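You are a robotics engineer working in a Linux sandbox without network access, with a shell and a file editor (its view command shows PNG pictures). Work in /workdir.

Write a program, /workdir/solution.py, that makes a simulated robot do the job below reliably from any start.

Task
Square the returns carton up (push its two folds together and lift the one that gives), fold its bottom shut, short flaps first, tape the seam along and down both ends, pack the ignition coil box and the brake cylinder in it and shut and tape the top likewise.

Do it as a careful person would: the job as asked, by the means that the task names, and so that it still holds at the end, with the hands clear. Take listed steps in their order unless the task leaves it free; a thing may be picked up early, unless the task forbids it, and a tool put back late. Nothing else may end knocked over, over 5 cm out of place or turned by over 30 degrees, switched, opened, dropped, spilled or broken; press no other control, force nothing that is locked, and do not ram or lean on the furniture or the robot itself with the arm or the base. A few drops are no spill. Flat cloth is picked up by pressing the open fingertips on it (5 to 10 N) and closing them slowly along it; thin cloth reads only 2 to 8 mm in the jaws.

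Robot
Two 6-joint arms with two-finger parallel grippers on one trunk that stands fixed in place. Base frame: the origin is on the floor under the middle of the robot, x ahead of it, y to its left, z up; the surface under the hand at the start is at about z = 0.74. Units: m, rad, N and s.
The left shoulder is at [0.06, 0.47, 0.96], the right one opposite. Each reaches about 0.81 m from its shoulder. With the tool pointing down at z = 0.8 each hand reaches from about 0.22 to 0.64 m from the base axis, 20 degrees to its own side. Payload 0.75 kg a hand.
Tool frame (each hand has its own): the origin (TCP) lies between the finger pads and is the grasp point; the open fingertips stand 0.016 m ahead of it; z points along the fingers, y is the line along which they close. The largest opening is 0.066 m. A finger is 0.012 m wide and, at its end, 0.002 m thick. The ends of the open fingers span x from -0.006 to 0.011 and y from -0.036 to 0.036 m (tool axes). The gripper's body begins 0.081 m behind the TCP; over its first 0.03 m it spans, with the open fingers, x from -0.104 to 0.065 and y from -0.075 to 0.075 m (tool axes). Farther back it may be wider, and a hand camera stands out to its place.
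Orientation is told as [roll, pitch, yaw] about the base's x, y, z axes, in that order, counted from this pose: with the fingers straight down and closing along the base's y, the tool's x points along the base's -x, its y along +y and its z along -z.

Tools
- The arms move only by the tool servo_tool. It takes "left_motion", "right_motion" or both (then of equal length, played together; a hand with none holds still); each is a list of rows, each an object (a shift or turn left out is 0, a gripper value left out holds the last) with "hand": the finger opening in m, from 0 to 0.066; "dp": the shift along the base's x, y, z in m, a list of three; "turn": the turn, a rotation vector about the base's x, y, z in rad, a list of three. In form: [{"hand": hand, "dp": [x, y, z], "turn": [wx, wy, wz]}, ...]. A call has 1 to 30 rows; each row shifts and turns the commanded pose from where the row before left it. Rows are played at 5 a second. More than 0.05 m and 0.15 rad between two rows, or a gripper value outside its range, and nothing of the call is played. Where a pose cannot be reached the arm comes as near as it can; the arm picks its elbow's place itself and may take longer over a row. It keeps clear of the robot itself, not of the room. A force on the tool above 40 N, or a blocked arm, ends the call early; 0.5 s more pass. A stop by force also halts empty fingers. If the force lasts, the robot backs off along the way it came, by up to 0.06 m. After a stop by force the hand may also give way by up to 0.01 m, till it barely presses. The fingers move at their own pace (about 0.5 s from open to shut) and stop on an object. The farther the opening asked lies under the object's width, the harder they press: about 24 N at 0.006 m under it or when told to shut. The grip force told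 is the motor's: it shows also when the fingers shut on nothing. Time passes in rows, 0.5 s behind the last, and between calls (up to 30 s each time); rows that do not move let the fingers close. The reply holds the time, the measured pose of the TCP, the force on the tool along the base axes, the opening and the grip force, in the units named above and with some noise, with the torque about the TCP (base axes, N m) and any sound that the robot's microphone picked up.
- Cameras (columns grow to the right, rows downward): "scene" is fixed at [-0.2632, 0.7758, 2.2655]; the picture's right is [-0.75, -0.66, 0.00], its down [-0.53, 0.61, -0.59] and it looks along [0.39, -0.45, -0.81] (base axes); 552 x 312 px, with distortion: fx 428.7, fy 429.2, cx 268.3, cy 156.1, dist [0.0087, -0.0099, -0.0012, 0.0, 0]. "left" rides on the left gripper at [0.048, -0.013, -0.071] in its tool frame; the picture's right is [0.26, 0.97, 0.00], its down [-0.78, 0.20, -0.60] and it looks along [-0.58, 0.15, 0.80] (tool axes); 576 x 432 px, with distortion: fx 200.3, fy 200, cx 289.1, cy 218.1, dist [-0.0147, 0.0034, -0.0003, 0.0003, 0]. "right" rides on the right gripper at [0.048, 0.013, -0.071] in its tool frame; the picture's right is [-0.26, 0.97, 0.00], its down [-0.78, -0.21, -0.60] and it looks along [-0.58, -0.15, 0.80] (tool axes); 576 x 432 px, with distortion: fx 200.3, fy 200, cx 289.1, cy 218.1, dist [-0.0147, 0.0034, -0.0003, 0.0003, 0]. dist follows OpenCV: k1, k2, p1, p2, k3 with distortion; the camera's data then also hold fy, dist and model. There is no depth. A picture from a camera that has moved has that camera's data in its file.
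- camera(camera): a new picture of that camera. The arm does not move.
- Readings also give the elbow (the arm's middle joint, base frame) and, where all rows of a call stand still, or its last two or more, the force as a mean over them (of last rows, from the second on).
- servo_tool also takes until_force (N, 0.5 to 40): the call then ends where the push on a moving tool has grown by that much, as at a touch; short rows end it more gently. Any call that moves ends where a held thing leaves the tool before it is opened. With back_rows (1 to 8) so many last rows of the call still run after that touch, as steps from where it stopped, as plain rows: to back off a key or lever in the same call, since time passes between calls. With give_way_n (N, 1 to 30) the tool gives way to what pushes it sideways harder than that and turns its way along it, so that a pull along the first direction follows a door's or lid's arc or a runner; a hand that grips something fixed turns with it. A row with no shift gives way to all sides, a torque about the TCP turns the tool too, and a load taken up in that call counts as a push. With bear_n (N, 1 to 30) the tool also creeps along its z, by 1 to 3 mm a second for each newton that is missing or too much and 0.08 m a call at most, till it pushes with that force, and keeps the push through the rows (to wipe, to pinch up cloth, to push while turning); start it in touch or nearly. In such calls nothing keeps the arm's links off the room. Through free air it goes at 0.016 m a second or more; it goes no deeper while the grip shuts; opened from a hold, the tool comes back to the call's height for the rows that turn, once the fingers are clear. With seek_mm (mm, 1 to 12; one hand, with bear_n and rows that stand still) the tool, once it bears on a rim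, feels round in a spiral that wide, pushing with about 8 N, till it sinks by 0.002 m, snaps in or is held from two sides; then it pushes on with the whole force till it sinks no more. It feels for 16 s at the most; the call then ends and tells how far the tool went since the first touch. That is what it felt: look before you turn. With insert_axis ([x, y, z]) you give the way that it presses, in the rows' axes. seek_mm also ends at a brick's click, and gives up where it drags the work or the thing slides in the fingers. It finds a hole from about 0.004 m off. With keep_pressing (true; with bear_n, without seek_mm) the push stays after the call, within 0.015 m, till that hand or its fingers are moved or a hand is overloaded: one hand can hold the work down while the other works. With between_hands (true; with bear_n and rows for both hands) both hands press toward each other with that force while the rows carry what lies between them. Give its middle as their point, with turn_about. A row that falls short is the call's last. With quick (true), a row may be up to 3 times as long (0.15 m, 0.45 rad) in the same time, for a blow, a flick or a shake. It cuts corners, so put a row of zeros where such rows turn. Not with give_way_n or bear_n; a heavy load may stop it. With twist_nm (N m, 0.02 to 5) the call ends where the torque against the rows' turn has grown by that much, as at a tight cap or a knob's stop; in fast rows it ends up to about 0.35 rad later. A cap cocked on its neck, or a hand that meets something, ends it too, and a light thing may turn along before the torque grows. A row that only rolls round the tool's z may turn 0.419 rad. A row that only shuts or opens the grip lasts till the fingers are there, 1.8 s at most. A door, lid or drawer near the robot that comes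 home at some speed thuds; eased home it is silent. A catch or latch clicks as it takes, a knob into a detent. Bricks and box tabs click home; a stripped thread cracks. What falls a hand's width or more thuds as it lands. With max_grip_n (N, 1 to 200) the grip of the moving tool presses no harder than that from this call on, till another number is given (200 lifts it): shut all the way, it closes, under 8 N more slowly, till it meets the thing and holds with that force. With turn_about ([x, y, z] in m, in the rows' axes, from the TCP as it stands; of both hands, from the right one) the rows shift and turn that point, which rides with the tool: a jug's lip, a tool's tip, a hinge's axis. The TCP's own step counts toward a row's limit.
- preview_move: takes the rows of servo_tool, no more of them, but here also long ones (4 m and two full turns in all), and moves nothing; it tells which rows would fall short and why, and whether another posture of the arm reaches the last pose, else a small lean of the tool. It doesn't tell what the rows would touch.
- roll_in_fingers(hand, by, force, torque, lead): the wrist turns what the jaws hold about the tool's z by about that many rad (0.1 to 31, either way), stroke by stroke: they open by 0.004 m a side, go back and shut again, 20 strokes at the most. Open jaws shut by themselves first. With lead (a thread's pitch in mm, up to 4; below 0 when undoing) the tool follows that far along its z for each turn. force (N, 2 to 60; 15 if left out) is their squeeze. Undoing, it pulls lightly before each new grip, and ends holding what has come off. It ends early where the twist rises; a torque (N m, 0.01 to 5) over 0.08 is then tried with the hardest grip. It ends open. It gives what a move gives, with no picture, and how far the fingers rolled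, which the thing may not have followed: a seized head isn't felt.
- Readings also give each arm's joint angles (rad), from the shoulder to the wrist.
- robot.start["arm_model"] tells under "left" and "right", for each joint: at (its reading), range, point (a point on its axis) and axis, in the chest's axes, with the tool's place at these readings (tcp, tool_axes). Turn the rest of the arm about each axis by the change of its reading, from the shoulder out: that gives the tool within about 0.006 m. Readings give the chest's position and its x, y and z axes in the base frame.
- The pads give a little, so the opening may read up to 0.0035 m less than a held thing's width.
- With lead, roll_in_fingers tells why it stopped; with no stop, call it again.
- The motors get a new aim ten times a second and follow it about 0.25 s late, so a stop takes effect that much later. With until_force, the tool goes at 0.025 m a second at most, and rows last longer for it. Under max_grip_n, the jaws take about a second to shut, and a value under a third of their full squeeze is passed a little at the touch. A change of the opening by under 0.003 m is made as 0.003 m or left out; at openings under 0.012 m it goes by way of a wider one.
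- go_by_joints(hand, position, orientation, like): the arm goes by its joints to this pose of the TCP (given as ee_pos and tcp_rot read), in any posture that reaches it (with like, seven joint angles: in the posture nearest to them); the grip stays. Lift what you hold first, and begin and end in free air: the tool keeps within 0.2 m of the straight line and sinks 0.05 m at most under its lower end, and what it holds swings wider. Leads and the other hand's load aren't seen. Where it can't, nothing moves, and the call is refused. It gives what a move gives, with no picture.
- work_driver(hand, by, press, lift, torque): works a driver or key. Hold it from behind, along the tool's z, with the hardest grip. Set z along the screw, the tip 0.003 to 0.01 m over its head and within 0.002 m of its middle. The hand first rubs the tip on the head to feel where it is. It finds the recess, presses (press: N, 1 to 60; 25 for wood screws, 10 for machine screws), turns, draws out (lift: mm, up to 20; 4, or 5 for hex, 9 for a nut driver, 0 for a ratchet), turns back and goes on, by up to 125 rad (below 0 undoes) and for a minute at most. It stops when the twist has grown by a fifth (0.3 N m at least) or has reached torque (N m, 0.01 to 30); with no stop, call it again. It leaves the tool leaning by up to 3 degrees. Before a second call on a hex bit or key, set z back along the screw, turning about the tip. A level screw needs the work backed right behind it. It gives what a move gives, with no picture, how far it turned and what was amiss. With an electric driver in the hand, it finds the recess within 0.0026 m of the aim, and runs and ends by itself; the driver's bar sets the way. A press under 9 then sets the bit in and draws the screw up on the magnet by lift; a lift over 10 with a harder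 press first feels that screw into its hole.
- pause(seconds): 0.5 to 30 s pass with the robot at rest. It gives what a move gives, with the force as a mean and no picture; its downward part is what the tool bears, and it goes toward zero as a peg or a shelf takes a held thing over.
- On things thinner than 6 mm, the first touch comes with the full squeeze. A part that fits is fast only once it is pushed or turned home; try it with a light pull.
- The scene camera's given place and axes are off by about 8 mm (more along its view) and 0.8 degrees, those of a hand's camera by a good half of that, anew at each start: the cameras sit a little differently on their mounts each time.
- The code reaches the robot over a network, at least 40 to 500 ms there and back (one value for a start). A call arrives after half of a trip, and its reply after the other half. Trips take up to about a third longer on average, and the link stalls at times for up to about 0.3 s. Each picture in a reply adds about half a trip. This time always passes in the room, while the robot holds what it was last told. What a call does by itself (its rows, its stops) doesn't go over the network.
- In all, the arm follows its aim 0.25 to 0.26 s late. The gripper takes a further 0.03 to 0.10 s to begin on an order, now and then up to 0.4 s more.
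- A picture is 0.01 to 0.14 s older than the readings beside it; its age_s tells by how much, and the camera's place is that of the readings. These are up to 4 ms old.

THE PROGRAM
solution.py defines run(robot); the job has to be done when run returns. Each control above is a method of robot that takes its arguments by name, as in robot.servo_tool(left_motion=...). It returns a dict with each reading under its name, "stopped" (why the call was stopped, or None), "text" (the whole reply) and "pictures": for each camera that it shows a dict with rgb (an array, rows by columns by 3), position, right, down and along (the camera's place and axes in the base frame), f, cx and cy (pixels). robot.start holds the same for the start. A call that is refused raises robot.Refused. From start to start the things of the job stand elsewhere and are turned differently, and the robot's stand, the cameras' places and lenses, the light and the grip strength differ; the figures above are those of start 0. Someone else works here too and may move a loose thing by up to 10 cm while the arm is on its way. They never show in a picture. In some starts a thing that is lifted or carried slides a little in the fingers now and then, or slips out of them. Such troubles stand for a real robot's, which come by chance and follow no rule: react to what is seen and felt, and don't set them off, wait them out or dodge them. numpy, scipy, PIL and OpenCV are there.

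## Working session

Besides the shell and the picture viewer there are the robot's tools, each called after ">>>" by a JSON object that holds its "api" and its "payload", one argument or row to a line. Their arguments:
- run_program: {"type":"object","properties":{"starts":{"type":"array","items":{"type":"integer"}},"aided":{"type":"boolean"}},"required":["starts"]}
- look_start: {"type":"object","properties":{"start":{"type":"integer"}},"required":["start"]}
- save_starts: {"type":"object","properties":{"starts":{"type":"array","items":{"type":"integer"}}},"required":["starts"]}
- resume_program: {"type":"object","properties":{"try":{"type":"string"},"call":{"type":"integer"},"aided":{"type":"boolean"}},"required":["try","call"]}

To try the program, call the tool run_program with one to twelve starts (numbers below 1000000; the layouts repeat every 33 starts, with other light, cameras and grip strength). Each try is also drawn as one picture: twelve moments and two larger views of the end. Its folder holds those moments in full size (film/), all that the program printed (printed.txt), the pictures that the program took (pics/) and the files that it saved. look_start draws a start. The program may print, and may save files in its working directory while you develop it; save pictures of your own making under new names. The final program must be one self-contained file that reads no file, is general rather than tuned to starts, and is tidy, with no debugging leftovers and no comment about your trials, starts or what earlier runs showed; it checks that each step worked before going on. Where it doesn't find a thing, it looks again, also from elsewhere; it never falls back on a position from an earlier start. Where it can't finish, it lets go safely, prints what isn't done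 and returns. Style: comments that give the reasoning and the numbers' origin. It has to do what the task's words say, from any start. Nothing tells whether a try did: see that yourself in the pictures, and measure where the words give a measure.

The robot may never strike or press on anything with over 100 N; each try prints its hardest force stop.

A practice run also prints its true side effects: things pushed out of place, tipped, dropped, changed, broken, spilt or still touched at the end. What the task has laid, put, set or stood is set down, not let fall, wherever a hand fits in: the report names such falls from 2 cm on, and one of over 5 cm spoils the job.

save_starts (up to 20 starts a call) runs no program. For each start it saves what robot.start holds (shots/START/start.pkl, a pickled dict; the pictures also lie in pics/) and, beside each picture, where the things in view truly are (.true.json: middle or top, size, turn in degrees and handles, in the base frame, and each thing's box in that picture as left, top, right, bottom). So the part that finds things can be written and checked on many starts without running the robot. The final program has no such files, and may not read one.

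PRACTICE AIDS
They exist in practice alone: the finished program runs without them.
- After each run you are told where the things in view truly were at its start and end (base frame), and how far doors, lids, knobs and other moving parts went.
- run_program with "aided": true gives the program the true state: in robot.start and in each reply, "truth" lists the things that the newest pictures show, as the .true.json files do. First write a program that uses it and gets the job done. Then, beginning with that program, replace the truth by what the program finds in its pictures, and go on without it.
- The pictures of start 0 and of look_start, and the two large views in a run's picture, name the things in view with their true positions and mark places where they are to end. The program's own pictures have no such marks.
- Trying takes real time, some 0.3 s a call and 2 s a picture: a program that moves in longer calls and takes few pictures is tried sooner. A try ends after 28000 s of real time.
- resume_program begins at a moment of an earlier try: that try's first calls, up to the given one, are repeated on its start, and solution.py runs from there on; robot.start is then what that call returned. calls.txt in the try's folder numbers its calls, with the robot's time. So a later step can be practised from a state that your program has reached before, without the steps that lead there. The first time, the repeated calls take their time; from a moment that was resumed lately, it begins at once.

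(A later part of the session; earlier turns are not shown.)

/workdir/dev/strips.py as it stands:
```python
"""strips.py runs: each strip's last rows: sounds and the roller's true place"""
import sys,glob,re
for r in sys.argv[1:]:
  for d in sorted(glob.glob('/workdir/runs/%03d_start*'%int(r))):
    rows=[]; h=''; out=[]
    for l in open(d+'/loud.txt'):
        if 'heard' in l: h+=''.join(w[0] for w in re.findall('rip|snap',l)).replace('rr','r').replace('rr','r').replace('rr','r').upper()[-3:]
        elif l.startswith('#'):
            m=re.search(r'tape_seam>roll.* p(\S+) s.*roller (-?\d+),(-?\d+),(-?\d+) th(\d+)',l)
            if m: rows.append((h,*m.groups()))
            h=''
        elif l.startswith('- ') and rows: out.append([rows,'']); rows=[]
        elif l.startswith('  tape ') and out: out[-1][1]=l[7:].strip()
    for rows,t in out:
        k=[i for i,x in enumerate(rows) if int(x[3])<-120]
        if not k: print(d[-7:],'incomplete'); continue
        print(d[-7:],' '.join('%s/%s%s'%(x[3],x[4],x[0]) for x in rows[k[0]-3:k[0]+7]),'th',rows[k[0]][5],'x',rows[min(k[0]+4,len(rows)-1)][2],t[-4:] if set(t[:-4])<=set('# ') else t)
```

```bash
cd /workdir; wc -l src/*.py solution.py; cd dev; python3 strips.py 106 2>&1 | tail -30
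```

```text
   373 src/p1_arm.py
   280 src/p2_eye.py
   172 src/p3_things.py
   263 src/p4_place.py
   206 src/p5_tube.py
    85 src/p6_flaps.py
   290 src/p7_gun.py
   202 src/p8_parts.py
   195 src/p9_job.py
  2177 solution.py
  4243 total
start29 -79/17R -107/15R -109/16 -138/8 -148/0 -147/-17 -136/-18 -137/-20 -135/-19R -135/-39R th 38 x -7 ####
start29 -77/17R -105/17R -106/17 -137/7 -148/-3 -147/-17 -136/-22 -136/-25 -135/-23R -134/-47R th 38 x 3 ####
start42 -86/14R -112/14R -113/12 -134/14 -146/4 -145/-10 -138/-16 -136/-15R -138/-15 -138/-35R th 36 x -5 ####
start42 -81/16R -107/16R -109/16 -136/11 -148/0 -147/-15 -138/-18 -138/-19R -138/-19 -139/-39R th 37 x -2 ####
start50 -83/15R -109/14R -110/15 -138/10 -150/0 -146/-14 -137/-17 -139/-23 -137/-20R -136/-42R th 38 x 1 ####
start50 -81/16R -105/17R -108/16 -137/7 -150/-2 -149/-15 -133/-19 -134/-19 -135/-21R -134/-41R th 38 x -8 ####
start51 -85/14R -106/14R -108/15 -137/9 -148/1 -146/-14 -135/-18 -134/-20 -135/-19R -134/-38R th 39 x -7 ####
start51 -81/16R -108/15R -109/15 -137/11 -148/1 -146/-14 -135/-19 -134/-21 -133/-20R -133/-40R th 38 x -8 ####
start52 -86/16R -112/16R -112/17 -142/8 -154/-1 -153/-16 -136/-16 -137/-17 -135/-17R -136/-40R th 38 x -11 ####
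start52 -86/16R -115/15R -114/16 -142/10 -154/2 -153/-14 -138/-14 -138/-14R -136/-14 -137/-37R th 37 x -11 ####
start53 -86/15R -112/15R -113/14 -140/7 -152/0 -152/-16 -136/-15 -137/-16 -136/-15R -137/-37R th 38 x -4 ####
start53 -86/15R -113/15R -113/15 -141/10 -153/0 -150/-13 -135/-14 -134/-12 -133/-12R -134/-36R th 38 x -5 ####
start56 -68/15R -96/14R -97/15 -126/7 -139/-3 -137/-18 -131/-24 -131/-25R -132/-26 -132/-45R th 37 x 7 ####
start56 -81/15R -105/16R -107/16 -132/11 -143/4 -142/-13 -129/-14 -129/-14R -129/-15 -130/-37R th 37 x -1 ####
start57 -88/15R -111/15R -113/15 -137/12 -150/2 -148/-14 -137/-15 -137/-15R -136/-14 -137/-36R th 37 x -7 ####
start58 -79/16R -104/16R -105/16 -133/9 -148/-1 -145/-13 -135/-20 -134/-19 -135/-20R -134/-39R th 38 x -7 ####
start58 -80/16R -105/16R -108/15 -136/8 -147/-1 -145/-16 -132/-17 -133/-23 -131/-22R -132/-40R th 38 x -9 ####
start60 -83/17R -108/17R -109/17 -140/9 -152/0 -152/-16 -139/-18 -139/-18R -138/-18 -139/-39R th 37 x -10 ####
start60 -78/17R -106/17R -107/17 -140/7 -150/-3 -148/-19 -135/-18 -135/-20 -134/-21R -133/-40R th 38 x -4 ####
start61 -84/16R -109/15R -110/15 -140/7 -152/-2 -147/-16 -137/-19 -136/-21 -134/-18R -135/-40R th 38 x 1 ####
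start62 -81/16R -106/16R -107/17 -135/10 -149/-1 -145/-13 -136/-18 -137/-21 -135/-20R -135/-40R th 37 x 5 ####
start62 -83/16R -106/18R -107/18 -135/11 -149/-1 -146/-13 -135/-17 -135/-21 -134/-18R -134/-42R th 37 x -3 ####
```

```bash
cd /workdir; cat src/p8_parts.py
```

```text
# ---------------------------------------------------------------------------------------------- the two parts

# The height of the middle, how far beyond it the fingertips go, how far the hand may lean across the part, the
# opening, the part's width and the grip. 12 N bears the coil box and spares its thin card.
HOLDS = {'ignition coil box': (.028, 0, (0,), OPEN, .05, 12), 'brake cylinder': (.019, .002, (0, -10, 10, -20, 20), .05, .033, 20)}
FAR_EDGE = {'ignition coil box': (-.005, .025, .055), 'brake cylinder': (-.015, .008, .034)}  # beside the brake's nipple
WEIGHT = 4  # N, of either part
FLOOR = .006  # the carton's bottom is one or two boards thick


def above(way, height):
    """The pose on a way down (top, end) that is this high above its end."""
    return between(way[1], way[0], height / (way[0][0] - way[1][0])[2])


class Parts(Gun):

    def grasps(self, part):
        """Poses of the hand in the part's frame, each with a cost for being far from upright. A leaning hand stays a
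        little higher, or its lower finger would catch the brake's foot."""
        height, depth, leans, *_ = HOLDS[part.name]
        return [(1e-4 * abs(tilt) + 3e-5 * lean ** 2,
                 tip_at((Z * height, about(Z, half) @ about(X, lean)), Z * (7e-5 * abs(lean) - depth), about(Y, tilt) @ DOWN))
                for half in (0, 180) for tilt in (0, -15, 15, -30, 30, -45, 45, -58, 58) for lean in leans]

    def room_for(self, part, grasp, poses, room):
        """How much room the hand and the part have at these poses of the hand; below 0 if one is out of reach."""
        qs, body = [self.arm[LEFT].joints(pose) for pose in poses], outline_points(part.bounds)
        if any(q is None for q in qs):
            return -1
        points = np.vstack([p + body @ R.T for p, R in (chain(pose, inverse(grasp)) for pose in poses)])
        return min(*(self.gap(LEFT, q, HOLDS[part.name][3], room) for q in qs), box_distance(points, room).min())

    def strain(self, *poses):
        return max(self.arm[LEFT].strain(self.arm[LEFT].joints(pose), WEIGHT) for pose in poses)

    def way_down(self, part, spot, grasp, room):
        """The best straight way to this spot: how much room there is on it, a cost for stretch and strain, and its
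        two ends; or None. Into the carton it begins above the flaps, which reach 0.19 m high."""
        arm, inside, ways = self.arm[LEFT], self.in_carton(spot), []
        end = shifted(chain(on_table(*spot), grasp), Z * FLOOR * inside)
        if (q := arm.joints(end)) is None or self.gap(LEFT, q, HOLDS[part.name][3], stack([TABLE_TOP])) < 0:
            return None
        for rise in [V(0, y, .215) for y in (0, .03, .06)] if inside else [.04 * Z - .05 * end[1][:, 2]]:
            poses = [shifted(end, shift) for shift in np.linspace(rise, 0 * Z, 7 if inside else 3)]
            if (gap := self.room_for(part, grasp, poses, room)) > .002:
                cost = .4 * max(.02 - arm.spare(poses[0]), 0) + .15 * max(self.strain(*poses) - 1.33, 0)
                ways.append((min(gap, .018), cost, poses[0], end))
        return max(ways, key=lambda way: way[0] - way[1], default=None)

    def way_up(self, part, grasp, way, room):
        """The way down, drawn toward the shoulder till the arm has the strength to lift the part; or None."""
        inward = unit((self.arm[LEFT].shoulder - way[1][0]) * V(1, 1, 0))
        for length in np.arange(0, .15, .02):
            drawn = [shifted(pose, length * inward) for pose in way]
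            if length and self.room_for(part, grasp, drawn, room) < .002:
                return None
            if self.strain(*drawn) < (1.36 if length else 1.4):
                return drawn

    def plan(self, part, goals, later=()):
        """The ways down to the part, up with it and down to the best of the goals (cost, spot), all with one and the
        same grasp; or None. The last way also keeps clear of the boxes in later, so that the part can be fetched once
        they are there."""
        now, then, picks = stack(self.beside(part)), stack([*self.beside(part), *later]), []
        for cost, grasp in self.grasps(part):
            if (pick := self.way_down(part, part.spot, grasp, now)) and (lift := self.way_up(part, grasp, pick[2:], now)):
                picks.append((pick[0], cost + pick[1], grasp, pick[2:], lift))
        best, found = -1, None
        for (price, spot), (gap, cost, grasp, pick, lift) in itertools.product(sorted(goals, key=lambda goal: goal[0]), picks):
            if gap - cost - price > best and (place := self.way_down(part, spot, grasp, then)) and self.strain(*place[2:]) < 1.4:
                score = min(gap, place[0]) - cost - place[1] - price
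                if score > best:
                    best, found = score, (grasp, pick, lift, place[2:], spot)
        LOG('  plan', part.name, part.spot, found and '%s %.4f %s %s' % (found[4], best, np.round(found[0][1][:, 2], 2), V(*[self.strain(*w) for w in found[1:4]]).round(2)))
        return found

    def free_spots(self, part, keep_out):
        """Goals on the table, clear of the boxes in keep_out. Up to 0.53 m out an upright hand can take the part."""
        others = stack([box for name, box in self.things.items() if name != part.name] + [PLATFORM])
        goals = []
        for spot in itertools.product(np.arange(.26, .73, .02), np.arange(.08, .56, .02), range(0, 180, 30)):
            reach = norm(self.arm[LEFT].shoulder[:2] - spot[:2])
            if .28 < reach < .68:
                middle, axes, half = part.box(spot)
                points = outline_points((middle, axes, half))
                if (self.table.top[self.table.index(outline_points((middle, axes, half + .01)))].all()
                        and box_distance(points, keep_out).min() > 0 and box_distance(points, others).min() > .035):
                    goals.append((.1 * max(reach - .53, 0) + .02 * (.56 - spot[1]), V(*spot)))
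        return goals

    def take_part(self, part, way):
        """Goes down the last 4 cm in short legs, so that a finger that meets the part does not press hard on it."""
        *_, opening, width, force = HOLDS[part.name]
        self.park(RIGHT)
        self.travel(LEFT, way[0], opening)
        for height in np.linspace(.04, 0, 6):
            self.to({LEFT: above(way, height)}, .008, free=True)
            if height == .04:
                self.still_there(LEFT, part)
            elif self.lag(LEFT)[2] > .002 + .006 * self.strain(way[1]):  # the shoulder's friction grows with its load
                raise Trouble(f'a finger has met the {part.name}')
        for higher in (.003, 0):
            self.grip({LEFT: 0}, 8, max_grip_n=force)
            self.hold([LEFT], 1, max_grip_n=force)
            if not higher or self.width(LEFT) < width + .001:
                break
            self.grip({LEFT: opening}, max_grip_n=200)  # a finger has caught the brake's foot
            self.to({LEFT: backed(way[1], higher)}, free=True)
        if abs(self.width(LEFT) - width) > .008:
            self.grip({LEFT: opening}, max_grip_n=200)
            self.to({LEFT: way[0]}, .015, free=True)
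            raise Trouble(f'the {part.name} is not between the fingers')

    def move_part(self, part, grasp, pick, lift, place, spot):
        self.take_part(part, pick)
        (p, R), (middle, _, half) = inverse(grasp), part.bounds
        self.load[LEFT] = V(*[(*p + R @ (middle + X * x * half[0]), norm(half[1:])) for x in (-.6, 0, .6)])
        self.holding.add(LEFT)
        self.way_back = lift
        del self.things[part.name]
        self.by({LEFT: lift[1][0] - pick[1][0]}, .008)
        self.burden[LEFT] = WEIGHT * Z, p + R @ middle
        self.to({LEFT: lift[0]}, .012, free=True)
        self.set_down(place)
        part.spot = spot

    def set_down(self, way):
        self.travel(LEFT, way[0])
        self.to({LEFT: above(way, .02)}, .012, free=True)
        self.to({LEFT: shifted(way[1], Z * .014)}, .004, free=True)
        self.release(.03)
        closing = way[1][1][:, 1]  # the fingers first rise in their own plane, or one would drag the part along
        self.through({LEFT: [shifted(self.aim[LEFT], .035 * (Z - closing * closing[2])), way[0]]}, .015, free=True)

    def release(self, reach):
        """Lowers the part till it bears, which may be early if it has slid in the fingers. Where no touch is felt
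        within reach, it has been sliding back up in them."""
        self.settle([LEFT])
        with contextlib.suppress(Trouble):
            self.touch([LEFT], reach=reach)
        self.let_go(LEFT)
        self.grip({LEFT: min(OPEN, self.width(LEFT) + .012)}, 4, max_grip_n=200)

    def retreat(self):
        """A part that is still in the hand goes back to where it was taken, or else straight down."""
        super().retreat()
        with contextlib.suppress(Trouble):
            if LEFT in self.holding:
                self.set_down(self.way_back)
        with contextlib.suppress(Trouble):
            if LEFT in self.holding:
                self.release(self.aim[LEFT][0][2] - TABLE - .02)
                self.by({LEFT: Z * .06}, .015, free=True)

    def rake_nearer(self, part):
        """Far out the hand can take the part only by pointing along it, so one that lies crosswise is raked nearer.
        The slanted fingers hook over its far upper edge and press on it, so that it slides and does not tip."""
        p, R = part.pose()
        outward = unit((p - self.arm[LEFT].shoulder) * V(1, 1, 0))
        along, across = (R[:, i] * np.sign(R[:, i] @ outward) for i in (0, 1))
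        edge = p + np.array([along, across, Z]).T @ FAR_EDGE[part.name]
        room, body = stack(self.beside(part)), outline_points(part.box())
        pulls = [*itertools.product((.12, .08, .05), (0, 10, -10, 20, -20, 30, -30)), *itertools.product([.05], (45, -45))]
        for (length, askew), slope in itertools.product(pulls, range(50, 25, -5)):
            ahead = about(Z, askew) @ across
            axes = frame(ahead - Z * math.tan(rad(slope)), Z)
            hook, shifts = (edge + axes @ V(.008, 0, .003), axes), np.linspace(0 * Z, -length * ahead, 7)
            if (ahead @ outward > .4 and all(self.arm[LEFT].spare(shifted(hook, shift)) > .006 for shift in shifts)
                    and all(self.gap(LEFT, self.arm[LEFT].joints(shifted(hook, shift)), 0, room) > 0
                            and box_distance(body + shift, room).min() > 0 for shift in shifts)):
                break
        else:
            raise Trouble(f'the {part.name} is out of reach')
        self.park(RIGHT)
        self.travel(LEFT, shifted(hook, Z * .04 - .04 * ahead), 0)
        self.still_there(LEFT, part)
        self.to({LEFT: shifted(hook, Z * .015)}, .008, free=True)
        self.to({LEFT: hook}, .003, push={LEFT: -6 * Z - 2 * ahead})
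        self.by({LEFT: -length * ahead}, .006)
        self.by({LEFT: .01 * ahead + .05 * Z}, .01, free=True)
        part.spot = part.spot - V(*length * ahead[:2], 0)

    def move_aside(self, part, keep_out, later=()):
        plan = self.plan(part, self.free_spots(part, keep_out), later)
        if plan:
            self.move_part(part, *plan)
        else:
            self.rake_nearer(part)

    def see_packed(self, part):
        """Whether it lies in the carton; if so, it has its spot there."""
        seen, p = copy.copy(part), self.carton.pose()[0]
        seen.rest, views = (FLOOR, 0, 0), [self.look(h, V(*p[:2], TABLE), 90 * SIDE[h], 80, .36) for h in (RIGHT, LEFT)]
        others = [box for name, box in self.things.items() if name != part.name]
        quality = seen.locate(views, V(*p[:2], 0), (.07, .1, 90), self.table, others)
        LOG('  see_packed', part.name, seen.spot, round(quality, 2))
        if quality > .3:
            part.spot, self.things[part.name] = seen.spot, seen.box()
        return quality > .3
```

```bash
cd /workdir; cat src/p9_job.py; cat dev/harness.py; cat dev/go.sh; cat dev/mk.py
```

```text
# ---------------------------------------------------------------------------------------------- the job

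class Job(Parts):
    """Each step looks at its work and either finds it done (True) or does the next thing to it."""

    def persist(self, step, *arguments, tries=5):
        troubles = []
        for _ in range(tries):
            try:
                if step(*arguments):
                    return
            except Trouble as trouble:
                troubles.append(str(trouble))
                LOG('!! TROUBLE', step.__name__, trouble)
                self.retreat()
                if troubles.count(str(trouble)) == 3:
                    break
        raise GiveUp(troubles[-1] if troubles else 'it does not come out right')

    def get_bearings(self, leans):
        self.find_flat_carton(next(leans))
        self.survey(self.calibrate())
        return True

    def middle_spot(self):
        """Where both arms reach all of the standing carton alike."""
        return V(max(.335, self.table.near_edge() + .08), 0, 0)

    def clear_table(self, part):
        """Gets the part out of the way of the flat carton and of the left hand, which takes the carton low down,
        and away from where the carton will stand with its flaps spread."""
        self.see_thing(LEFT, part, [PARTS_AREA])
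        flats = [(*carton.pose(), V(.16, .235, .1)) for carton in (self.carton, Carton(*self.flat_spot()))]
        middle = self.middle_spot()
        lanes = [block((0, -1, 0), (middle[0] + x, y, 1)) for x, y in ((.115, .35), (.16, .13))]
        if box_distance(outline_points(part.box()), stack([*lanes, flats[1]])).min() > -.008:
            return True
        self.move_aside(part, stack([*lanes, *flats]), [(*on_table(*middle), V(.135, .135, .19))])

    def square_up(self, heights):
        fold = self.see_carton(*(self.carton.but(fold=angle) for angle in (2, 25, 48, 70, 88, 105))).state[4]
        if fold > 80:
            return True
        spot = self.flat_spot()
        if fold > 45 or fold > 12 and self.stands_at(spot, .07):
            self.overfold()
        elif fold <= 12 and self.stands_at(spot, .018):
            self.carton.state[4] = 2
            self.open_flat(next(heights))
        else:
            self.drag_flat(spot)

    def stand_up(self, shut):
        """Stands the carton with an open end up. The bottom's flaps are those that faced the robot at the start."""
        spot = self.carton.state[[0, 1, 3]]
        c = self.see_carton(self.carton, *(Carton(*spot, False, 90, *ends) for ends in {(shut, 0), (0, shut)}))
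        if c.standing and c.state[9:].max() < 45:
            return True
        self.carry(self.middle_spot(), -180 if c.standing else 90)

    def long_flaps(self, *angles):
        c = self.see_carton(self.carton, *(self.carton.but(long=angle) for angle in angles))
        return c.state[[9 + FAR, 9 + NEAR]]

    def flaps_shut(self):
        """From above, the outline hardly tells creased flaps from shut ones. But the gap between creased flaps is
        darker than they are by over 1.3 in log brightness, and a shut seam by under 0.1."""
        self.long_flaps(54, 90)
        p, R = self.top()
        across = V((-.05, 0, .025), (0, 0, .05), (.05, 0, .025))[:, None] + np.linspace(-.04 * Y, .04 * Y, 9)
        lights = [view.at(view.light, p + across @ R.T) for view in self.views]
        shut = max(np.median(light[::2].min(0) - light[1]) for light in lights) < .6
        LOG('  gap', [round(float(np.median(light[::2].min(0) - light[1])), 2) for light in lights])
        self.carton = self.carton.but(long=90 if shut else 54)
        return shut

    def crease_flaps(self):
        """Long flaps that stay upright have jammed on the short ones, which are then folded anew."""
        angles = self.long_flaps(-27, 0, 25, 40, 54)
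        if angles.min() > 46:
            return True
        if not self.stands_at(self.middle_spot(), .035):
            return self.carry(self.middle_spot())
        if angles.max() < 15:
            self.fold_short_flaps()
            if self.see_carton(self.carton, self.carton.but(short=0)).state[[9 + R_END, 9 + L_END]].min() < 75:
                return False
        self.fold_long_flaps()

    def spread_flaps(self, limits):
        """The far flap swings along the line of sight, so its angle is seen only roughly: less is asked each time."""
        return self.long_flaps(0, -14, -27).mean() < next(limits) or self.fold_long_flaps(-1)

    def pack(self, part, y, limit):
        """The parts lie crosswise near the middle, where the short flaps swing past them: these leave 44 mm to
        either side at the height of the coil box and 62 mm at that of the brake cylinder."""
        p, R = self.see_carton().pose()
        if self.see_packed(part):
            if abs((part.pose()[0] - p) @ R[:, 1]) + abs(part.pose()[1][:, 0] @ R[:, 1]) * part.bounds[2][0] < limit:
                return True
        else:
            self.see_thing(LEFT, part, [PARTS_AREA])
        plan = self.plan(part, [(0, V(*(p + R @ V(x, y, 0))[:2], self.carton.state[3])) for x in (-.013, .013)])
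        if plan:
            self.move_part(part, *plan)
        elif self.in_carton(part.spot):
            return True
        else:
            self.move_aside(part, stack([(p, R, V(.17, .17, .2))]))

    def place_for_taping(self, spot):
        now = self.see_carton().state[[0, 1, 3]]
        return self.stands_at(spot, .03) and self.reach_to_spare(now) > self.reach_to_spare(spot) / 2 or self.carry(spot)

    def ready_gun(self):
        """Brings the gun's pivot into the range in which the arm reaches and the jaws hold it stiffly."""
        self.fetch_gun()
        self.see_grasp()
        off = self.grasp[0] - PIVOT
        if off < 10 and self.reach_to_spare(self.carton.state[[0, 1, 3]], self.grasp) > 0:
            return True
        self.gun_aside()
        self.tilt = np.clip(self.tilt - off, 40, 70)
        self.tilt_gun()

    def lay_strip(self):
        if RIGHT in self.holding:
            self.gun_aside()
        shut = self.flaps_shut()
        if self.reach_to_spare(self.carton.state[[0, 1, 3]]) < 0:
            return True
        if not self.ready_gun():
            return False
        if not shut:
            return self.tack()
        self.tape_seam()
        return True

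    def return_gun(self):
        if RIGHT not in self.holding:
            self.see_gun()
            if self.gun_is_home():
                return True
            self.fetch_gun()
        self.park(LEFT)
        self.put_gun_back()

    def seal(self, strips):
        """Shuts and tapes the end that is up. A further strip is aimed a little to one side or the other, and after
        the second one a single point may stay unseen."""
        if RIGHT in self.holding:
            self.persist(self.return_gun)
        laid = next(strips)
        if self.carton.state[9:].min() > 80 and self.flaps_shut():
            if self.bare_points() <= (laid > 1):
                return True
        else:
            self.persist(self.crease_flaps, tries=6)
        self.aside = (0, -.005, .005)[laid % 3]
        self.persist(self.place_for_taping, self.taping_spot())
        self.persist(self.lay_strip, tries=12)
        with contextlib.suppress(GiveUp):  # a gun that has gone astray does not keep the carton from being finished
            self.persist(self.return_gun)

    def steps(self):
        """What is to be done, the step that does it, its arguments, and how often it may look and act."""
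        return [('finding the things', self.get_bearings, [itertools.cycle((0, -15, 15))], 3),
                ('making room beside the carton', self.clear_table, [self.coil], 7),
                ('making room beside the carton', self.clear_table, [self.brake], 7),
                ('squaring the carton', self.square_up, [itertools.cycle((.0084, .0074, .0094))], 12),
                ('standing it bottom up', self.stand_up, [0], 4),
                ('shutting and taping the bottom', self.seal, [itertools.count()], 5),
                ('turning it upright', self.stand_up, [90], 5),
                ('spreading the top flaps', self.spread_flaps, [itertools.count(-22, 6)], 4),
                ('packing the brake cylinder', self.pack, [self.brake, -.041, .05], 8),
                ('packing the ignition coil box', self.pack, [self.coil, .009, .016], 8),
                ('shutting and taping the top', self.seal, [itertools.count()], 5),
                ('putting the tape gun back', self.return_gun, [], 4)]

    def work(self, first=0):
        steps = self.steps()
        for i, (name, step, arguments, tries) in list(enumerate(steps))[first:]:
            self.stage(i, name)
            try:
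                self.persist(step, *arguments, tries=tries)
            except GiveUp as trouble:
                print(f'Stopped, since {trouble}. Not done:', ', '.join(dict.fromkeys(entry[0] for entry in steps[i:])))
                break
        self.stage(len(steps), 'end')
        with contextlib.suppress(Trouble):
            if RIGHT in self.holding:
                self.put_gun_back()
            self.park(*SIDE)

# ======================= development only
import pickle, base64, traceback, time, zlib
np.set_printoptions(suppress=True,precision=4,linewidth=250)
_log=open('log.txt','w'); _n=[0]; _loud=open('loud.txt','w')
def LOG(*a):
    for f in (_log,_loud): f.write(' '.join(str(x) for x in a)+'\n'); f.flush()
def mm(v): return ','.join('%d'%round(1000*x) for x in v)
def TRACE(views,scene,points,edges,miss):
    boxes,poses=scene; _n[0]+=1
    for i,view in enumerate(views[:3]):
        im=view.rgb[:,:,::-1].copy(); k,n,uv,w,free=edges[i]; m=view.pixels(located(boxes,points,k),poses[i])
        for j in range(len(k)):
            cv2.circle(im,tuple(int(round(t)) for t in m[j]),1,((0,255,0) if free[j] else (255,255,0)) if w[j]>0 and abs(miss[i][j])<1.5 else (0,0,255) if free[j] else (255,0,255),-1)
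        cv2.imwrite('fit%03d_%d.jpg'%(DEV[0].n,i),im)
DEV=[None,None]; RAW=[]
def SAVE(name,im): cv2.imwrite('%s%03d.jpg'%(name,DEV[0].n),im)
class Dev(Job):
    loud=False; raw=False; hp=None
    def call(s,tool,**kw):
        r=super().call(tool,**kw); s.n+=1; s.note(r); DEV[1]=r
        x=[l for l in r['text'].split('\n') if l and not l.startswith(('taken','left_','right_','chest','t: ','truth','stops so far')) and (s.raw or 'joints allow' not in l)]
        hp=[l for l in x if l.startswith('hardest press')]
        if hp==s.hp: x=[l for l in x if l not in hp]
        elif hp: s.hp=hp
        if x and all(l.startswith('heard') and 'thud' not in l and 'crack' not in l for l in x): _loud.write('      '+x[0]+'\n')
        elif x: LOG('  NOTE #%d'%s.n,[l.replace('; the commanded pose is now the measured one','').replace(' (the readings are from after the stop)','')[:200] for l in x],*(['w',mm([s.width(h) for h in SIDE])] if r.get('stopped') else []))
        return r
    def play(s,paths,*a,**k):
        try: super().play(paths,*a,**k)
        finally:
            by=[x.name for x in traceback.extract_stack()[:-1] if x.name not in('play','through','to','by','hold','grip','press','w','persist')][-2:]
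            o='#%d %s'%(s.n,'>'.join(by))
            for h in [h for h in SIDE if h in paths]: o+=' %s(%s) e%s F%s w%.0f'%(h[0].upper(),mm(s.pose(h)[0]),mm(s.lag(h)),mm(V(*s.reply[h+'_contact_force'])/1000),s.width(h)*1000)
            if RIGHT in s.holding and RIGHT in paths: o+=s.guntext()
            elif LEFT in s.holding or 'move_part' in by or 'rake_nearer' in by: o+=''.join(' %s(%s)y%d'%(n[0],mm(s.T[n]['centre']),s.T[n]['yaw']) for n in ('ignition coil box','brake cylinder') if n in s.seen)
            else: o+=s.real()
            _loud.write(o+'\n'); _loud.flush()
    def note(s,r):
        t=r.get('truth') or []; s.seen=[x['name'].replace('returns carton ','') for x in t]; s.T.update(zip(s.seen,t))
    def real(s):
        T=s.T; o=''
        if 'left wall' in s.seen and 'right wall' in s.seen:
            a,b=(V(*T[n]['centre']) for n in ('left wall','right wall')); o+=' c(%s) y%.1f'%(mm((a+b)/2),(np.degrees(math.atan2(*(a-b)[1::-1])))%180-90)
        else:
            for n in ('left wall','right wall','back wall'):
                if n in s.seen: o+=' %s(%s)'%(n[0],mm(T[n]['centre'])); break
        for n in ['left wall','right wall','back wall']:
            if n in s.seen: o+=' W%g'%round(T[n]['now'] if n!='back wall' else 180-T[n]['now'],1); break
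        for e in ['bottom','top']:
            o+=' '+e[0]+':'+','.join('%s%d'%(w[0],round(T[w+' '+e+' flap']['now'])) for w in ['left','right','front','back'] if w+' '+e+' flap' in s.seen)
        return o
    def tell(s,hands=(),tag=''):
        o='#%d t%.0f %s'%(s.n,s.reply['t'],tag)
        for h in hands: o+=' %s(%s) e%s F%s w%.0f'%(h[0].upper(),mm(s.pose(h)[0]),mm(s.lag(h)),mm(V(*s.reply[h+'_contact_force'])/1000),s.width(h)*1000)
        LOG(o+s.real())
    def dump(s,v):
        d={k:x for k,x in v.__dict__.items() if k not in('red','yellow','light','card')}; d['T']={k:s.T[k] for k in s.seen}; d['rgb']=cv2.imencode('.png',v.rgb)[1]; d['carton']=s.carton and (s.carton.standing,s.carton.state.copy()); d['things']=dict(s.things); d['by']=[x.name for x in traceback.extract_stack()[-6:-2]]; d['tool']={h:s.pose(h) for h in SIDE}; d['width']={h:s.width(h) for h in SIDE}
        pickle.dump(d,open('view%03d.pkl'%s.n,'wb')); return v
    keep=False
    def picture(s,c):
        v=super().picture(c)
        return s.dump(v) if s.keep else v
    def gunpose(s):
        if 'red tape gun' not in s.seen: return None
        g=s.T['red tape gun']; p,R=s.pose(RIGHT); c=V(*g['centre']); h=V(*g['handles'][0])
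        e=unit(c-h); n=unit(np.cross(e,R[:,1])); gx=turn(-n*.1808)@e; return h,np.column_stack([gx,np.cross(n,gx),n])
    def guntext(s):
        g=s.gunpose()
        if g is None: return ' unseen'
        p,R=chain(inverse(s.pose(RIGHT)),g); o=R.T@(.014*Z-p); r=chain(g,(ROLLER,np.eye(3))); r=chain(inverse(s.top()),r); a=-r[1][:,0]
        return ' p%.1f s%.1f tip %s w%.1f roller %s th%.0f'%(np.degrees(math.atan2(R[0,0],R[2,0])),np.degrees(math.asin(R[1,0])),mm(o),1000*s.width(RIGHT),mm(r[0]),np.degrees(math.atan2(a[2],-a[1])))
    def guntell(s,tag=''): LOG('   gun',tag,s.guntext())
    def model(s,tag=''):
        c=s.carton; LOG('   model',tag,'c(%s) y%.1f W%.1f'%(mm(c.pose()[0]),*c.state[3:5]),np.round(c.state[5:]).astype(int),'| true'+s.real())
    stop=99
    def persist(s,step,*a,**k):
        def w(*a):
            if s.n>s.n0: s.mark(step.__name__)
            return step(*a)
        w.__name__=step.__name__; return super().persist(w,*a,**k)
    def stage(s,i,name):
        LOG('=====',i,name); s.now=i
        if i>=s.stop: s.mark('end'); raise SystemExit
    def mark(s,name):
        if 't' not in DEV[1]: s.call('pause',seconds=.5)
        d={k:v for k,v in s.__dict__.items() if k not in('robot','reply','views','gun','coil','brake','table','way_back')}; d['spots']={k:getattr(s,k).spot for k in ('gun','coil','brake')}; d['cells']=s.table and np.int8([s.table.cells,s.table.top])
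        d['arm']={h:a.error for h,a in s.arm.items()}; d['carton']=s.carton and s.carton.__dict__
        pickle.dump(d,open('mark_%s_%d.pkl'%(name,s.n),'wb')); LOG('-',name,'#%d'%s.n,'t%.0f'%s.reply['t'])
def start_picture(robot): return dict(rgb=np.zeros((8,8,3),np.uint8),position=Z,right=X,down=Y,along=Z,f=1,cx=0,cy=0)
def run(robot):
    s=DEV[0]=Dev(robot); s.n=0; s.T={}; s.note(robot.start)
    if STATE:
        d=pickle.loads(zlib.decompress(base64.b64decode(STATE[min(STATE,key=lambda t:abs(t-robot.start['t']))])))
        for h,e in d.pop('arm').items(): s.arm[h].error=e
        c=d.pop('carton')
        for k,v in d.pop('spots',{}).items(): getattr(s,k).spot=v
        if c: s.carton=Carton(0,0,0); s.carton.__dict__.update(c)
        cells=d.pop('cells',None)
        if cells is not None: s.table=TableMap.__new__(TableMap); s.table.cells,s.table.top=cells[0],cells[1]>0; s.table.points=V(.1,-1.05,TABLE)+.005*np.stack([*np.indices((180,330)),np.zeros((180,330))],-1)
        s.__dict__.update(d)
    s.n0=s.n
    try: main(s)
    except SystemExit: pass
    except Exception: LOG('\n'.join(l for l in traceback.format_exc().split('\n') if '^' not in l and '~~' not in l)[-500:]); s.tell(SIDE)
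#!/bin/bash
# go.sh first stop [run:start mark|call] : builds the whole job from stage 'first' (resumed from that run's mark) to stage 'stop'
cd /workdir/dev; (cat m5.py; echo "FIRST=$1; STOP=$2; KEEP=${KEEP:-1}") > m6.py
python3 mk.py m6.py "${@:3}"
"""mk.py main.py [run:start mark]...  -> solution.py ; several marks are told apart by the robot's time"""
import sys,glob,base64,zlib,py_compile,re
s=''.join(open(f).read() for f in sorted(glob.glob('/workdir/src/p[0-9]*.py')))+open('/workdir/dev/harness.py').read()+open('/workdir/dev/'+sys.argv[1]).read()
st={}
for a,b in zip(sys.argv[2::2],sys.argv[3::2]):
    r=a.split(':'); f=sorted(glob.glob('/workdir/runs/%03d_start%s/mark_%s.pkl'%(int(r[0]),r[1] if len(r)>1 else '*',('*_%s' if b.isdigit() else '%s_*')%b)))[0]
    n=f.split('_')[-1][:-4]; t=int(re.search(r'^- \w+ #%s t(\d+)'%n,open(f.rsplit('/',1)[0]+'/log.txt').read(),re.M)[1])
    st[t]=base64.b64encode(zlib.compress(open(f,'rb').read())).decode(); print('resume',f.split('/')[3],n,'t',t)
open('/workdir/solution.py','w').write(s+'\nSTATE=%r\n'%st); py_compile.compile('/workdir/solution.py',doraise=True)
```

```bash
cd /workdir; cat src/p4_place.py
```

```text
# ---------------------------------------------------------------------------------------------- moving and looking

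PARK = {h: (V(.35, .42 * side, 1.09), DOWN) for h, side in SIDE.items()}

# Middles and spans (x, y, yaw) of the table beside the carton, within the arms' reach.
PARTS_AREA, GUN_AREA = (V(.52, .25, 0), (.28, .23, 90)), (V(.48, -.66, 0), (.23, .2, 60))


class Workplace(Hands):
    """Knows what stands around, finds clear ways through it, and takes pictures."""

    def __init__(self, robot):
        super().__init__(robot)
        self.carton, self.table, self.gun_place, self.casts = None, None, None, {}
        self.views = []  # in which the carton was last seen
        self.gun = Thing('tape gun', GUN, GUN_RESTS[0])
        self.coil, self.brake = Thing('ignition coil box', COIL_BOX), Thing('brake cylinder', BRAKE_CYLINDER)
        self.load = {h: np.zeros((0, 4)) for h in SIDE}  # balls that fill what a hand holds, in the tool's axes
        # Boxes by name. Till it is seen, the leaflet is taken to stand as near as leaves room for the flat carton.
        self.things = leaflet_boxes((.45, -.15, 0), .4)

    def room(self, carton=True):
        boxes = [TABLE_TOP, *DECK, *self.things.values()]
        return stack(boxes + (list(zip(*self.carton.boards())) if carton and self.carton else []))

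    def beside(self, thing):
        """The boxes that a hand has to keep clear of when it goes down to this thing."""
        boards = [box for box in zip(*self.carton.boards()) if box[0][2] > TABLE + .02 or not self.carton.standing]
        return [*DECK, *boards, *(box for name, box in self.things.items()
                                  if name != thing.name and not self.in_carton(box[0]))]

    def balls(self, h, q, width=None):
        middles, radii = self.arm[h].balls(q, self.width(h) if width is None else width)
        p, R = self.arm[h].true(q)
        return np.vstack([middles, p + self.load[h][:, :3] @ R.T]), np.r_[radii, self.load[h][:, 3]]

    def gap(self, h, q, width, room):
        middles, radii = self.arm[h].balls(q, width)
        return (box_distance(middles, room).min(1) - radii).min()

    def clearance(self, h, width=None, carton=True):
        """A function that tells how far the arm at joint angles q is from the room and from the other arm."""
        other = LEFT if h == RIGHT else RIGHT
        room, (others, sizes) = self.room(carton), self.balls(other, self.joints(other))

        def gap(q):
            middles, radii = self.balls(h, q, width)
            apart = (norm(middles[:, None] - others, axis=2) - sizes).min(1) - .01
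            return (np.minimum(box_distance(middles, room).min(1), apart) - radii).min()
        return gap

    def travel(self, h, pose, width=None, margin=.025):
        """Goes to the pose by the joints, by way of up to two raised poses if the direct way is not clear."""
        arm, gap = self.arm[h], self.clearance(h, None if width is None else max(width, self.width(h)))
        start, goal = self.q[h], arm.joints(pose)
        if goal is None:
            raise Trouble(f'the {h} hand cannot reach {np.round(pose[0], 2)}')
        ends = [(arm.true(q)[0], gap(q)) for q in (start, goal)]

        def clear(a, b):  # near an end the way may be as tight as the end itself
            return all(gap(q) > min(margin, *(g - .003 + .2 * norm(arm.true(q)[0] - p) for p, g in ends))
                       for q in self.sweep(h, a, b))

        def raised(pose):
            poses = [shifted(backed(pose, back), Z * up + Y * SIDE[h] * out)
                     for back, up, out in itertools.product((0, .06), (0, .06, .13, .22), (0, .12))]
            return [q for q in map(arm.joints, poses[1:] + [PARK[h]])
                    if q is not None and gap(q) > margin and arm.strain(q, self.burden[h][0][2]) < 1.34]

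        ways = [[start, goal]]
        if not clear(start, goal):
            firsts = [start] + [q for q in raised(self.aim[h]) if clear(start, q)]
            lasts = [goal] + [q for q in raised(pose) if clear(q, goal)]
            park = arm.joints(PARK[h])
            ways = [[start, a, *c, b, goal] for a in firsts for b in lasts for c in ([], [park])]
            ways.sort(key=lambda way: norm(np.diff(way, axis=0) * V(2, 2, 2, 1, 1, .5), axis=1).sum())
        for way in ways:
            if all(clear(a, b) for a, b in zip(way[1:-2], way[2:-1])):
                path = [q for a, b in zip(way, way[1:]) if a is not b for q in self.sweep(h, a, b)]
                return self.play({h: [arm.true(q) for q in path + [goal]]},
                                 grip=None if width is None else {h: width}, free=True)
        raise Trouble(f'no clear way for the {h} hand to {np.round(pose[0], 2)}')

    def park(self, *hands):
        for h in hands:
            if norm(self.aim[h][0] - PARK[h][0]) > .01:
                self.travel(h, PARK[h], 0)

    def let_go(self, h):
        self.holding.discard(h)
        self.load[h], self.nose[h], self.burden[h] = np.zeros((0, 4)), Z * TIP, (0 * Z, 0 * Z)

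    def retreat(self):
        """After a mishap: takes the pushes off and draws the hands back and up, as far as they can go."""
        for h in SIDE:
            with contextlib.suppress(Trouble):
                self.to({h: self.pose(h)}, .01, push={h: 0 * Z})
            if self.width(h) < .01:
                self.let_go(h)
        for h in SIDE:
            for back, up in ((0, .12), (0, .06)) if h in self.holding else ((.03, .1), (.07, .04), (.04, 0)):
                with contextlib.suppress(Trouble):
                    self.to({h: shifted(backed(self.aim[h], back), Z * up)}, .015, free=True)
                    break
        for h in [h for h in SIDE if h not in self.holding]:
            with contextlib.suppress(Trouble):
                self.park(h)

    def hiding(self, camera, loads=True):
        """Boxes that hold the parts of the arms that the camera may see."""
        boxes = []
        for h, arm in self.arm.items():
            q, (p, R), spare = self.joints(h), self.pose(h), .001 if h == camera else .008
            parts = [((0, s * (self.width(h) / 2 + half[1] - .003), z), half) for s in (1, -1) for z, half in (
                (.008, (.011, .005, .01)), (-.01, (.017, .009, .01)), (-.03, (.025, .013, .011)), (-.06, (.03, .016, .02)))]
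            parts += [(ball[:3], [.85 * ball[3]] * 3) for ball in self.load[h] if loads]
            if h != camera:
                parts += [((0, 0, -.096), (.024, .077, .017)), ((-.02, 0, -.15), (.085, .035, .075))]
                _, _, elbow, wrist = arm.links(q)
                boxes += [((a + b) / 2, frame(b - a, V(.1, .2, 1)), V(.05, .05, norm(b - a) / 2 + .04))
                          for a, b in ((elbow, wrist), (arm.shoulder, elbow))]
            boxes += [(p + R @ V(*middle), R, V(*half) + spare) for middle, half in parts]
        return boxes

    def picture(self, camera):
        view = View(self.call('camera', camera=camera)['pictures'][camera], self.casts.get(camera))
        view.hidden, self.casts[camera] = self.hiding(camera), view.cast
        if camera in SIDE:
            view.hand, view.q = camera, self.joints(camera)
            p, R = self.arm[camera].told(view.q)
            view.mount = R.T @ (view.pose[0] - p), R.T @ view.pose[1]
            view.pose = self.arm[camera].camera(view.q, view.mount)
        return view

    def viewpoints(self, h, target, distances, elevations, azimuths=range(0, 360, 30)):
        """Joint angles, clear of everything, that put the target in the half of the picture that the fingers
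        leave free: that is 5 degrees off the tool's axis, seen from the camera."""
        gap, out = self.clearance(h, 0), []
        for distance, elevation, azimuth, roll in itertools.product(distances, elevations, azimuths, range(0, 360, 40)):
            R = frame(-heading(azimuth, elevation), heading(azimuth + 90, 0)) @ about(Z, roll) @ about(Y, 5)
            q = self.arm[h].joints((target + distance * heading(azimuth, elevation) - R @ V(.048, 0, -.071), R))
            if q is not None and q[4] > .3 and .6 < q[2] < 2.6 and q[1] > -.8 and abs(q[5]) < 2.7 and abs(q[3]) < 1.8 and gap(q) > .04:
                out.append(q)
        return out

    def look(self, h, target, azimuth, elevation, distance):
        """A picture from about this direction."""
        if h in self.holding:
            raise Trouble(f'the {h} hand is not free')
        choice = self.viewpoints(h, target, (distance, distance + .08), (elevation - 10, elevation, elevation + 12),
                                 azimuth + V(-50, -25, 0, 25, 50))
        choice = choice or self.viewpoints(h, target, (distance, distance + .15), (35, 50, 65))
        wish = target + distance * heading(azimuth, elevation)

        def cost(q):
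            p, R = self.arm[h].true(q)
            return 10 * norm(p + R @ V(.048, 0, -.071) - wish) + .3 * norm(q - self.q[h]) + abs(R[2, 1])

        for q in sorted(choice, key=cost)[:4]:
            with contextlib.suppress(Trouble):
                self.travel(h, self.arm[h].true(q), 0)
                return self.picture(h)
        raise Trouble(f'the {h} hand cannot look at {np.round(target, 2)}')

    def locate(self, thing, views, near, span, **options):
        others = [*DECK, *self.things.values(), *zip(*self.carton.boards())]
        return thing.locate(views, near, span, self.table, others, **options)

    def find(self, h, thing, near, span, distance, **options):
        """Two pictures from above, and more from other sides while those do not show the thing."""
        self.things.pop(thing.name, None)
        views, toward = [], np.degrees(math.atan2(*(self.arm[h].shoulder[:2] - near[:2])[::-1]))
        for azimuths in ((-45, 45), (-100, 100)):
            views += [self.look(h, thing.box(near)[0], toward + azimuth, 62, distance) for azimuth in azimuths]
            quality = self.locate(thing, views, near, span, **options)
            LOG('  find', thing.name, thing.spot, thing.rest[2], round(quality, 2))
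            if quality > .4:
                self.things[thing.name] = thing.box()
                return True
        if quality < .15:  # else it is worth a closer look
            thing.spot = None
        return False

    def see_thing(self, h, thing, areas, **options):
        """Measures it from near by: where it was last seen, however it is turned now, else wherever it shows in one
        of the areas."""
        for area in [None, *areas]:
            if area:
                self.find(h, thing, *area, .42, **options)
            if thing.spot is not None and self.find(h, thing, thing.spot, (.1, .1, areas[0][1][2]), .26, **options):
                return
        raise Trouble(f'the {thing.name} is not found')

    def still_there(self, h, thing):
        """A last look from just above it, as someone may have moved it meanwhile."""
        others = [box for name, box in self.things.items() if name != thing.name]
        view = self.picture(h)
        gains = Match([view], thing.colours, 2, others).covered(placed(thing.pose(), thing.solids))
        quality = gains.sum() / (abs(gains).sum() + 50)
        LOG('  still there', thing.name, round(quality, 2), round(abs(gains).sum()))
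        if quality < .3 and abs(gains).sum() > 100:
            raise Trouble(f'the {thing.name} has been moved')

    def find_flat_carton(self, lean):
        """Looks from above in three ways, with the arms out of the fixed camera's way."""
        self.park(*SIDE)
        views = [self.picture('scene'), self.picture(LEFT)]
        for place, pitch in ((V(.3, -.17, 1.13), 0), (V(.33, -.2, 1.13), -22)):
            self.travel(RIGHT, (place, about(X, lean) @ about(Y, pitch) @ DOWN))
            views.append(self.picture(RIGHT))
        self.carton = Carton(.38, -.2, 0)
        self.carton.search(Match(views, [cardboard], 4, DECK), (.2, .25, 40))

    def calibrate(self):
        """Finds each arm's errors from ten pictures of the flat carton, taken in postures as unlike as can be.
        That brings the hands from 2 to 6 degrees off to within about 2 mm. Gives the pictures."""
        views = []
        for h in (RIGHT, LEFT):
            choice = np.array(self.viewpoints(h, self.carton.pose()[0], (.27, .35, .46), (48, 62, 78)))
            choice, weights = choice[[self.arm[h].true(q)[0][2] > .9 for q in choice]], V(1.5, 1.5, 1.5, 1.5, 1.5, .7)
            chosen = [choice[norm(choice - self.q[h], axis=1).argmin()]]
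            while len(chosen) < 10:
                chosen.append(choice[norm((choice[:, None] - chosen) * weights, axis=2).min(1).argmax()])
            while chosen:
                q = chosen.pop(int(np.argmin(norm(chosen - self.q[h], axis=1))))
                self.travel(h, self.arm[h].true(q))
                views.append(self.picture(h))
            self.park(h)

        def scene(x):
            state, errors = self.carton.state.copy(), dict(zip(SIDE, x[3:].reshape(2, -1)))
            state[[0, 1, 3]] = x[:3]
            return self.carton.boards(state), [self.arm[v.hand].camera(v.q, v.mount, errors[v.hand]) for v in views]

        x, hits = track(views, scene, np.r_[self.carton.state[[0, 1, 3]], np.zeros(36)],
                           np.r_[.03, .03, 6, Arm.SPREAD, Arm.SPREAD], (36, 28, 20, 14, 8, 5, 3, 3))
        LOG('calib', [(int(h.sum()), len(h)) for h in hits], x[:3], *np.round(x[3:].reshape(2, -1) * 1000).astype(int))
        if sum(h.sum() < .5 * len(h) for h in hits) > 1:
            raise Trouble('the flat carton is not found')
        self.carton.state[[0, 1, 3]] = x[:3]
        for h, error in zip(SIDE, x[3:].reshape(2, -1)):
            self.arm[h].error = error
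            self.aim[h] = self.arm[h].true(self.q[h])
        for view in views:
            view.pose = self.arm[view.hand].camera(view.q, view.mount)
        return views

    def survey(self, views):
        """Maps the table, and finds the leaflet and where things lie that the hands must keep clear of."""
        views = views + [self.look(h, V(x, y, TABLE), azimuth, 58, .42) for h, x, y, azimuth in (
            (LEFT, .35, .25, 110), (LEFT, .5, .3, 200), (LEFT, .65, .2, 160), (RIGHT, .55, -.35, 215),
            (RIGHT, .45, -.65, 90), (RIGHT, .6, -.65, 170))]
        self.things = leaflet_boxes(TableMap(views).leaflet())
        self.table = TableMap(views, self.things.values())
        for h, thing, area in ((RIGHT, self.gun, GUN_AREA), (LEFT, self.coil, PARTS_AREA), (LEFT, self.brake, PARTS_AREA)):
            quality = self.locate(thing, views, *area)
            LOG('  survey', thing.name, thing.spot, round(quality, 2))
            if quality < .4 and not self.find(h, thing, *area, .42):
                raise Trouble(f'the {thing.name} is not found')
            self.things[thing.name] = thing.box()
        self.park(*SIDE)
```

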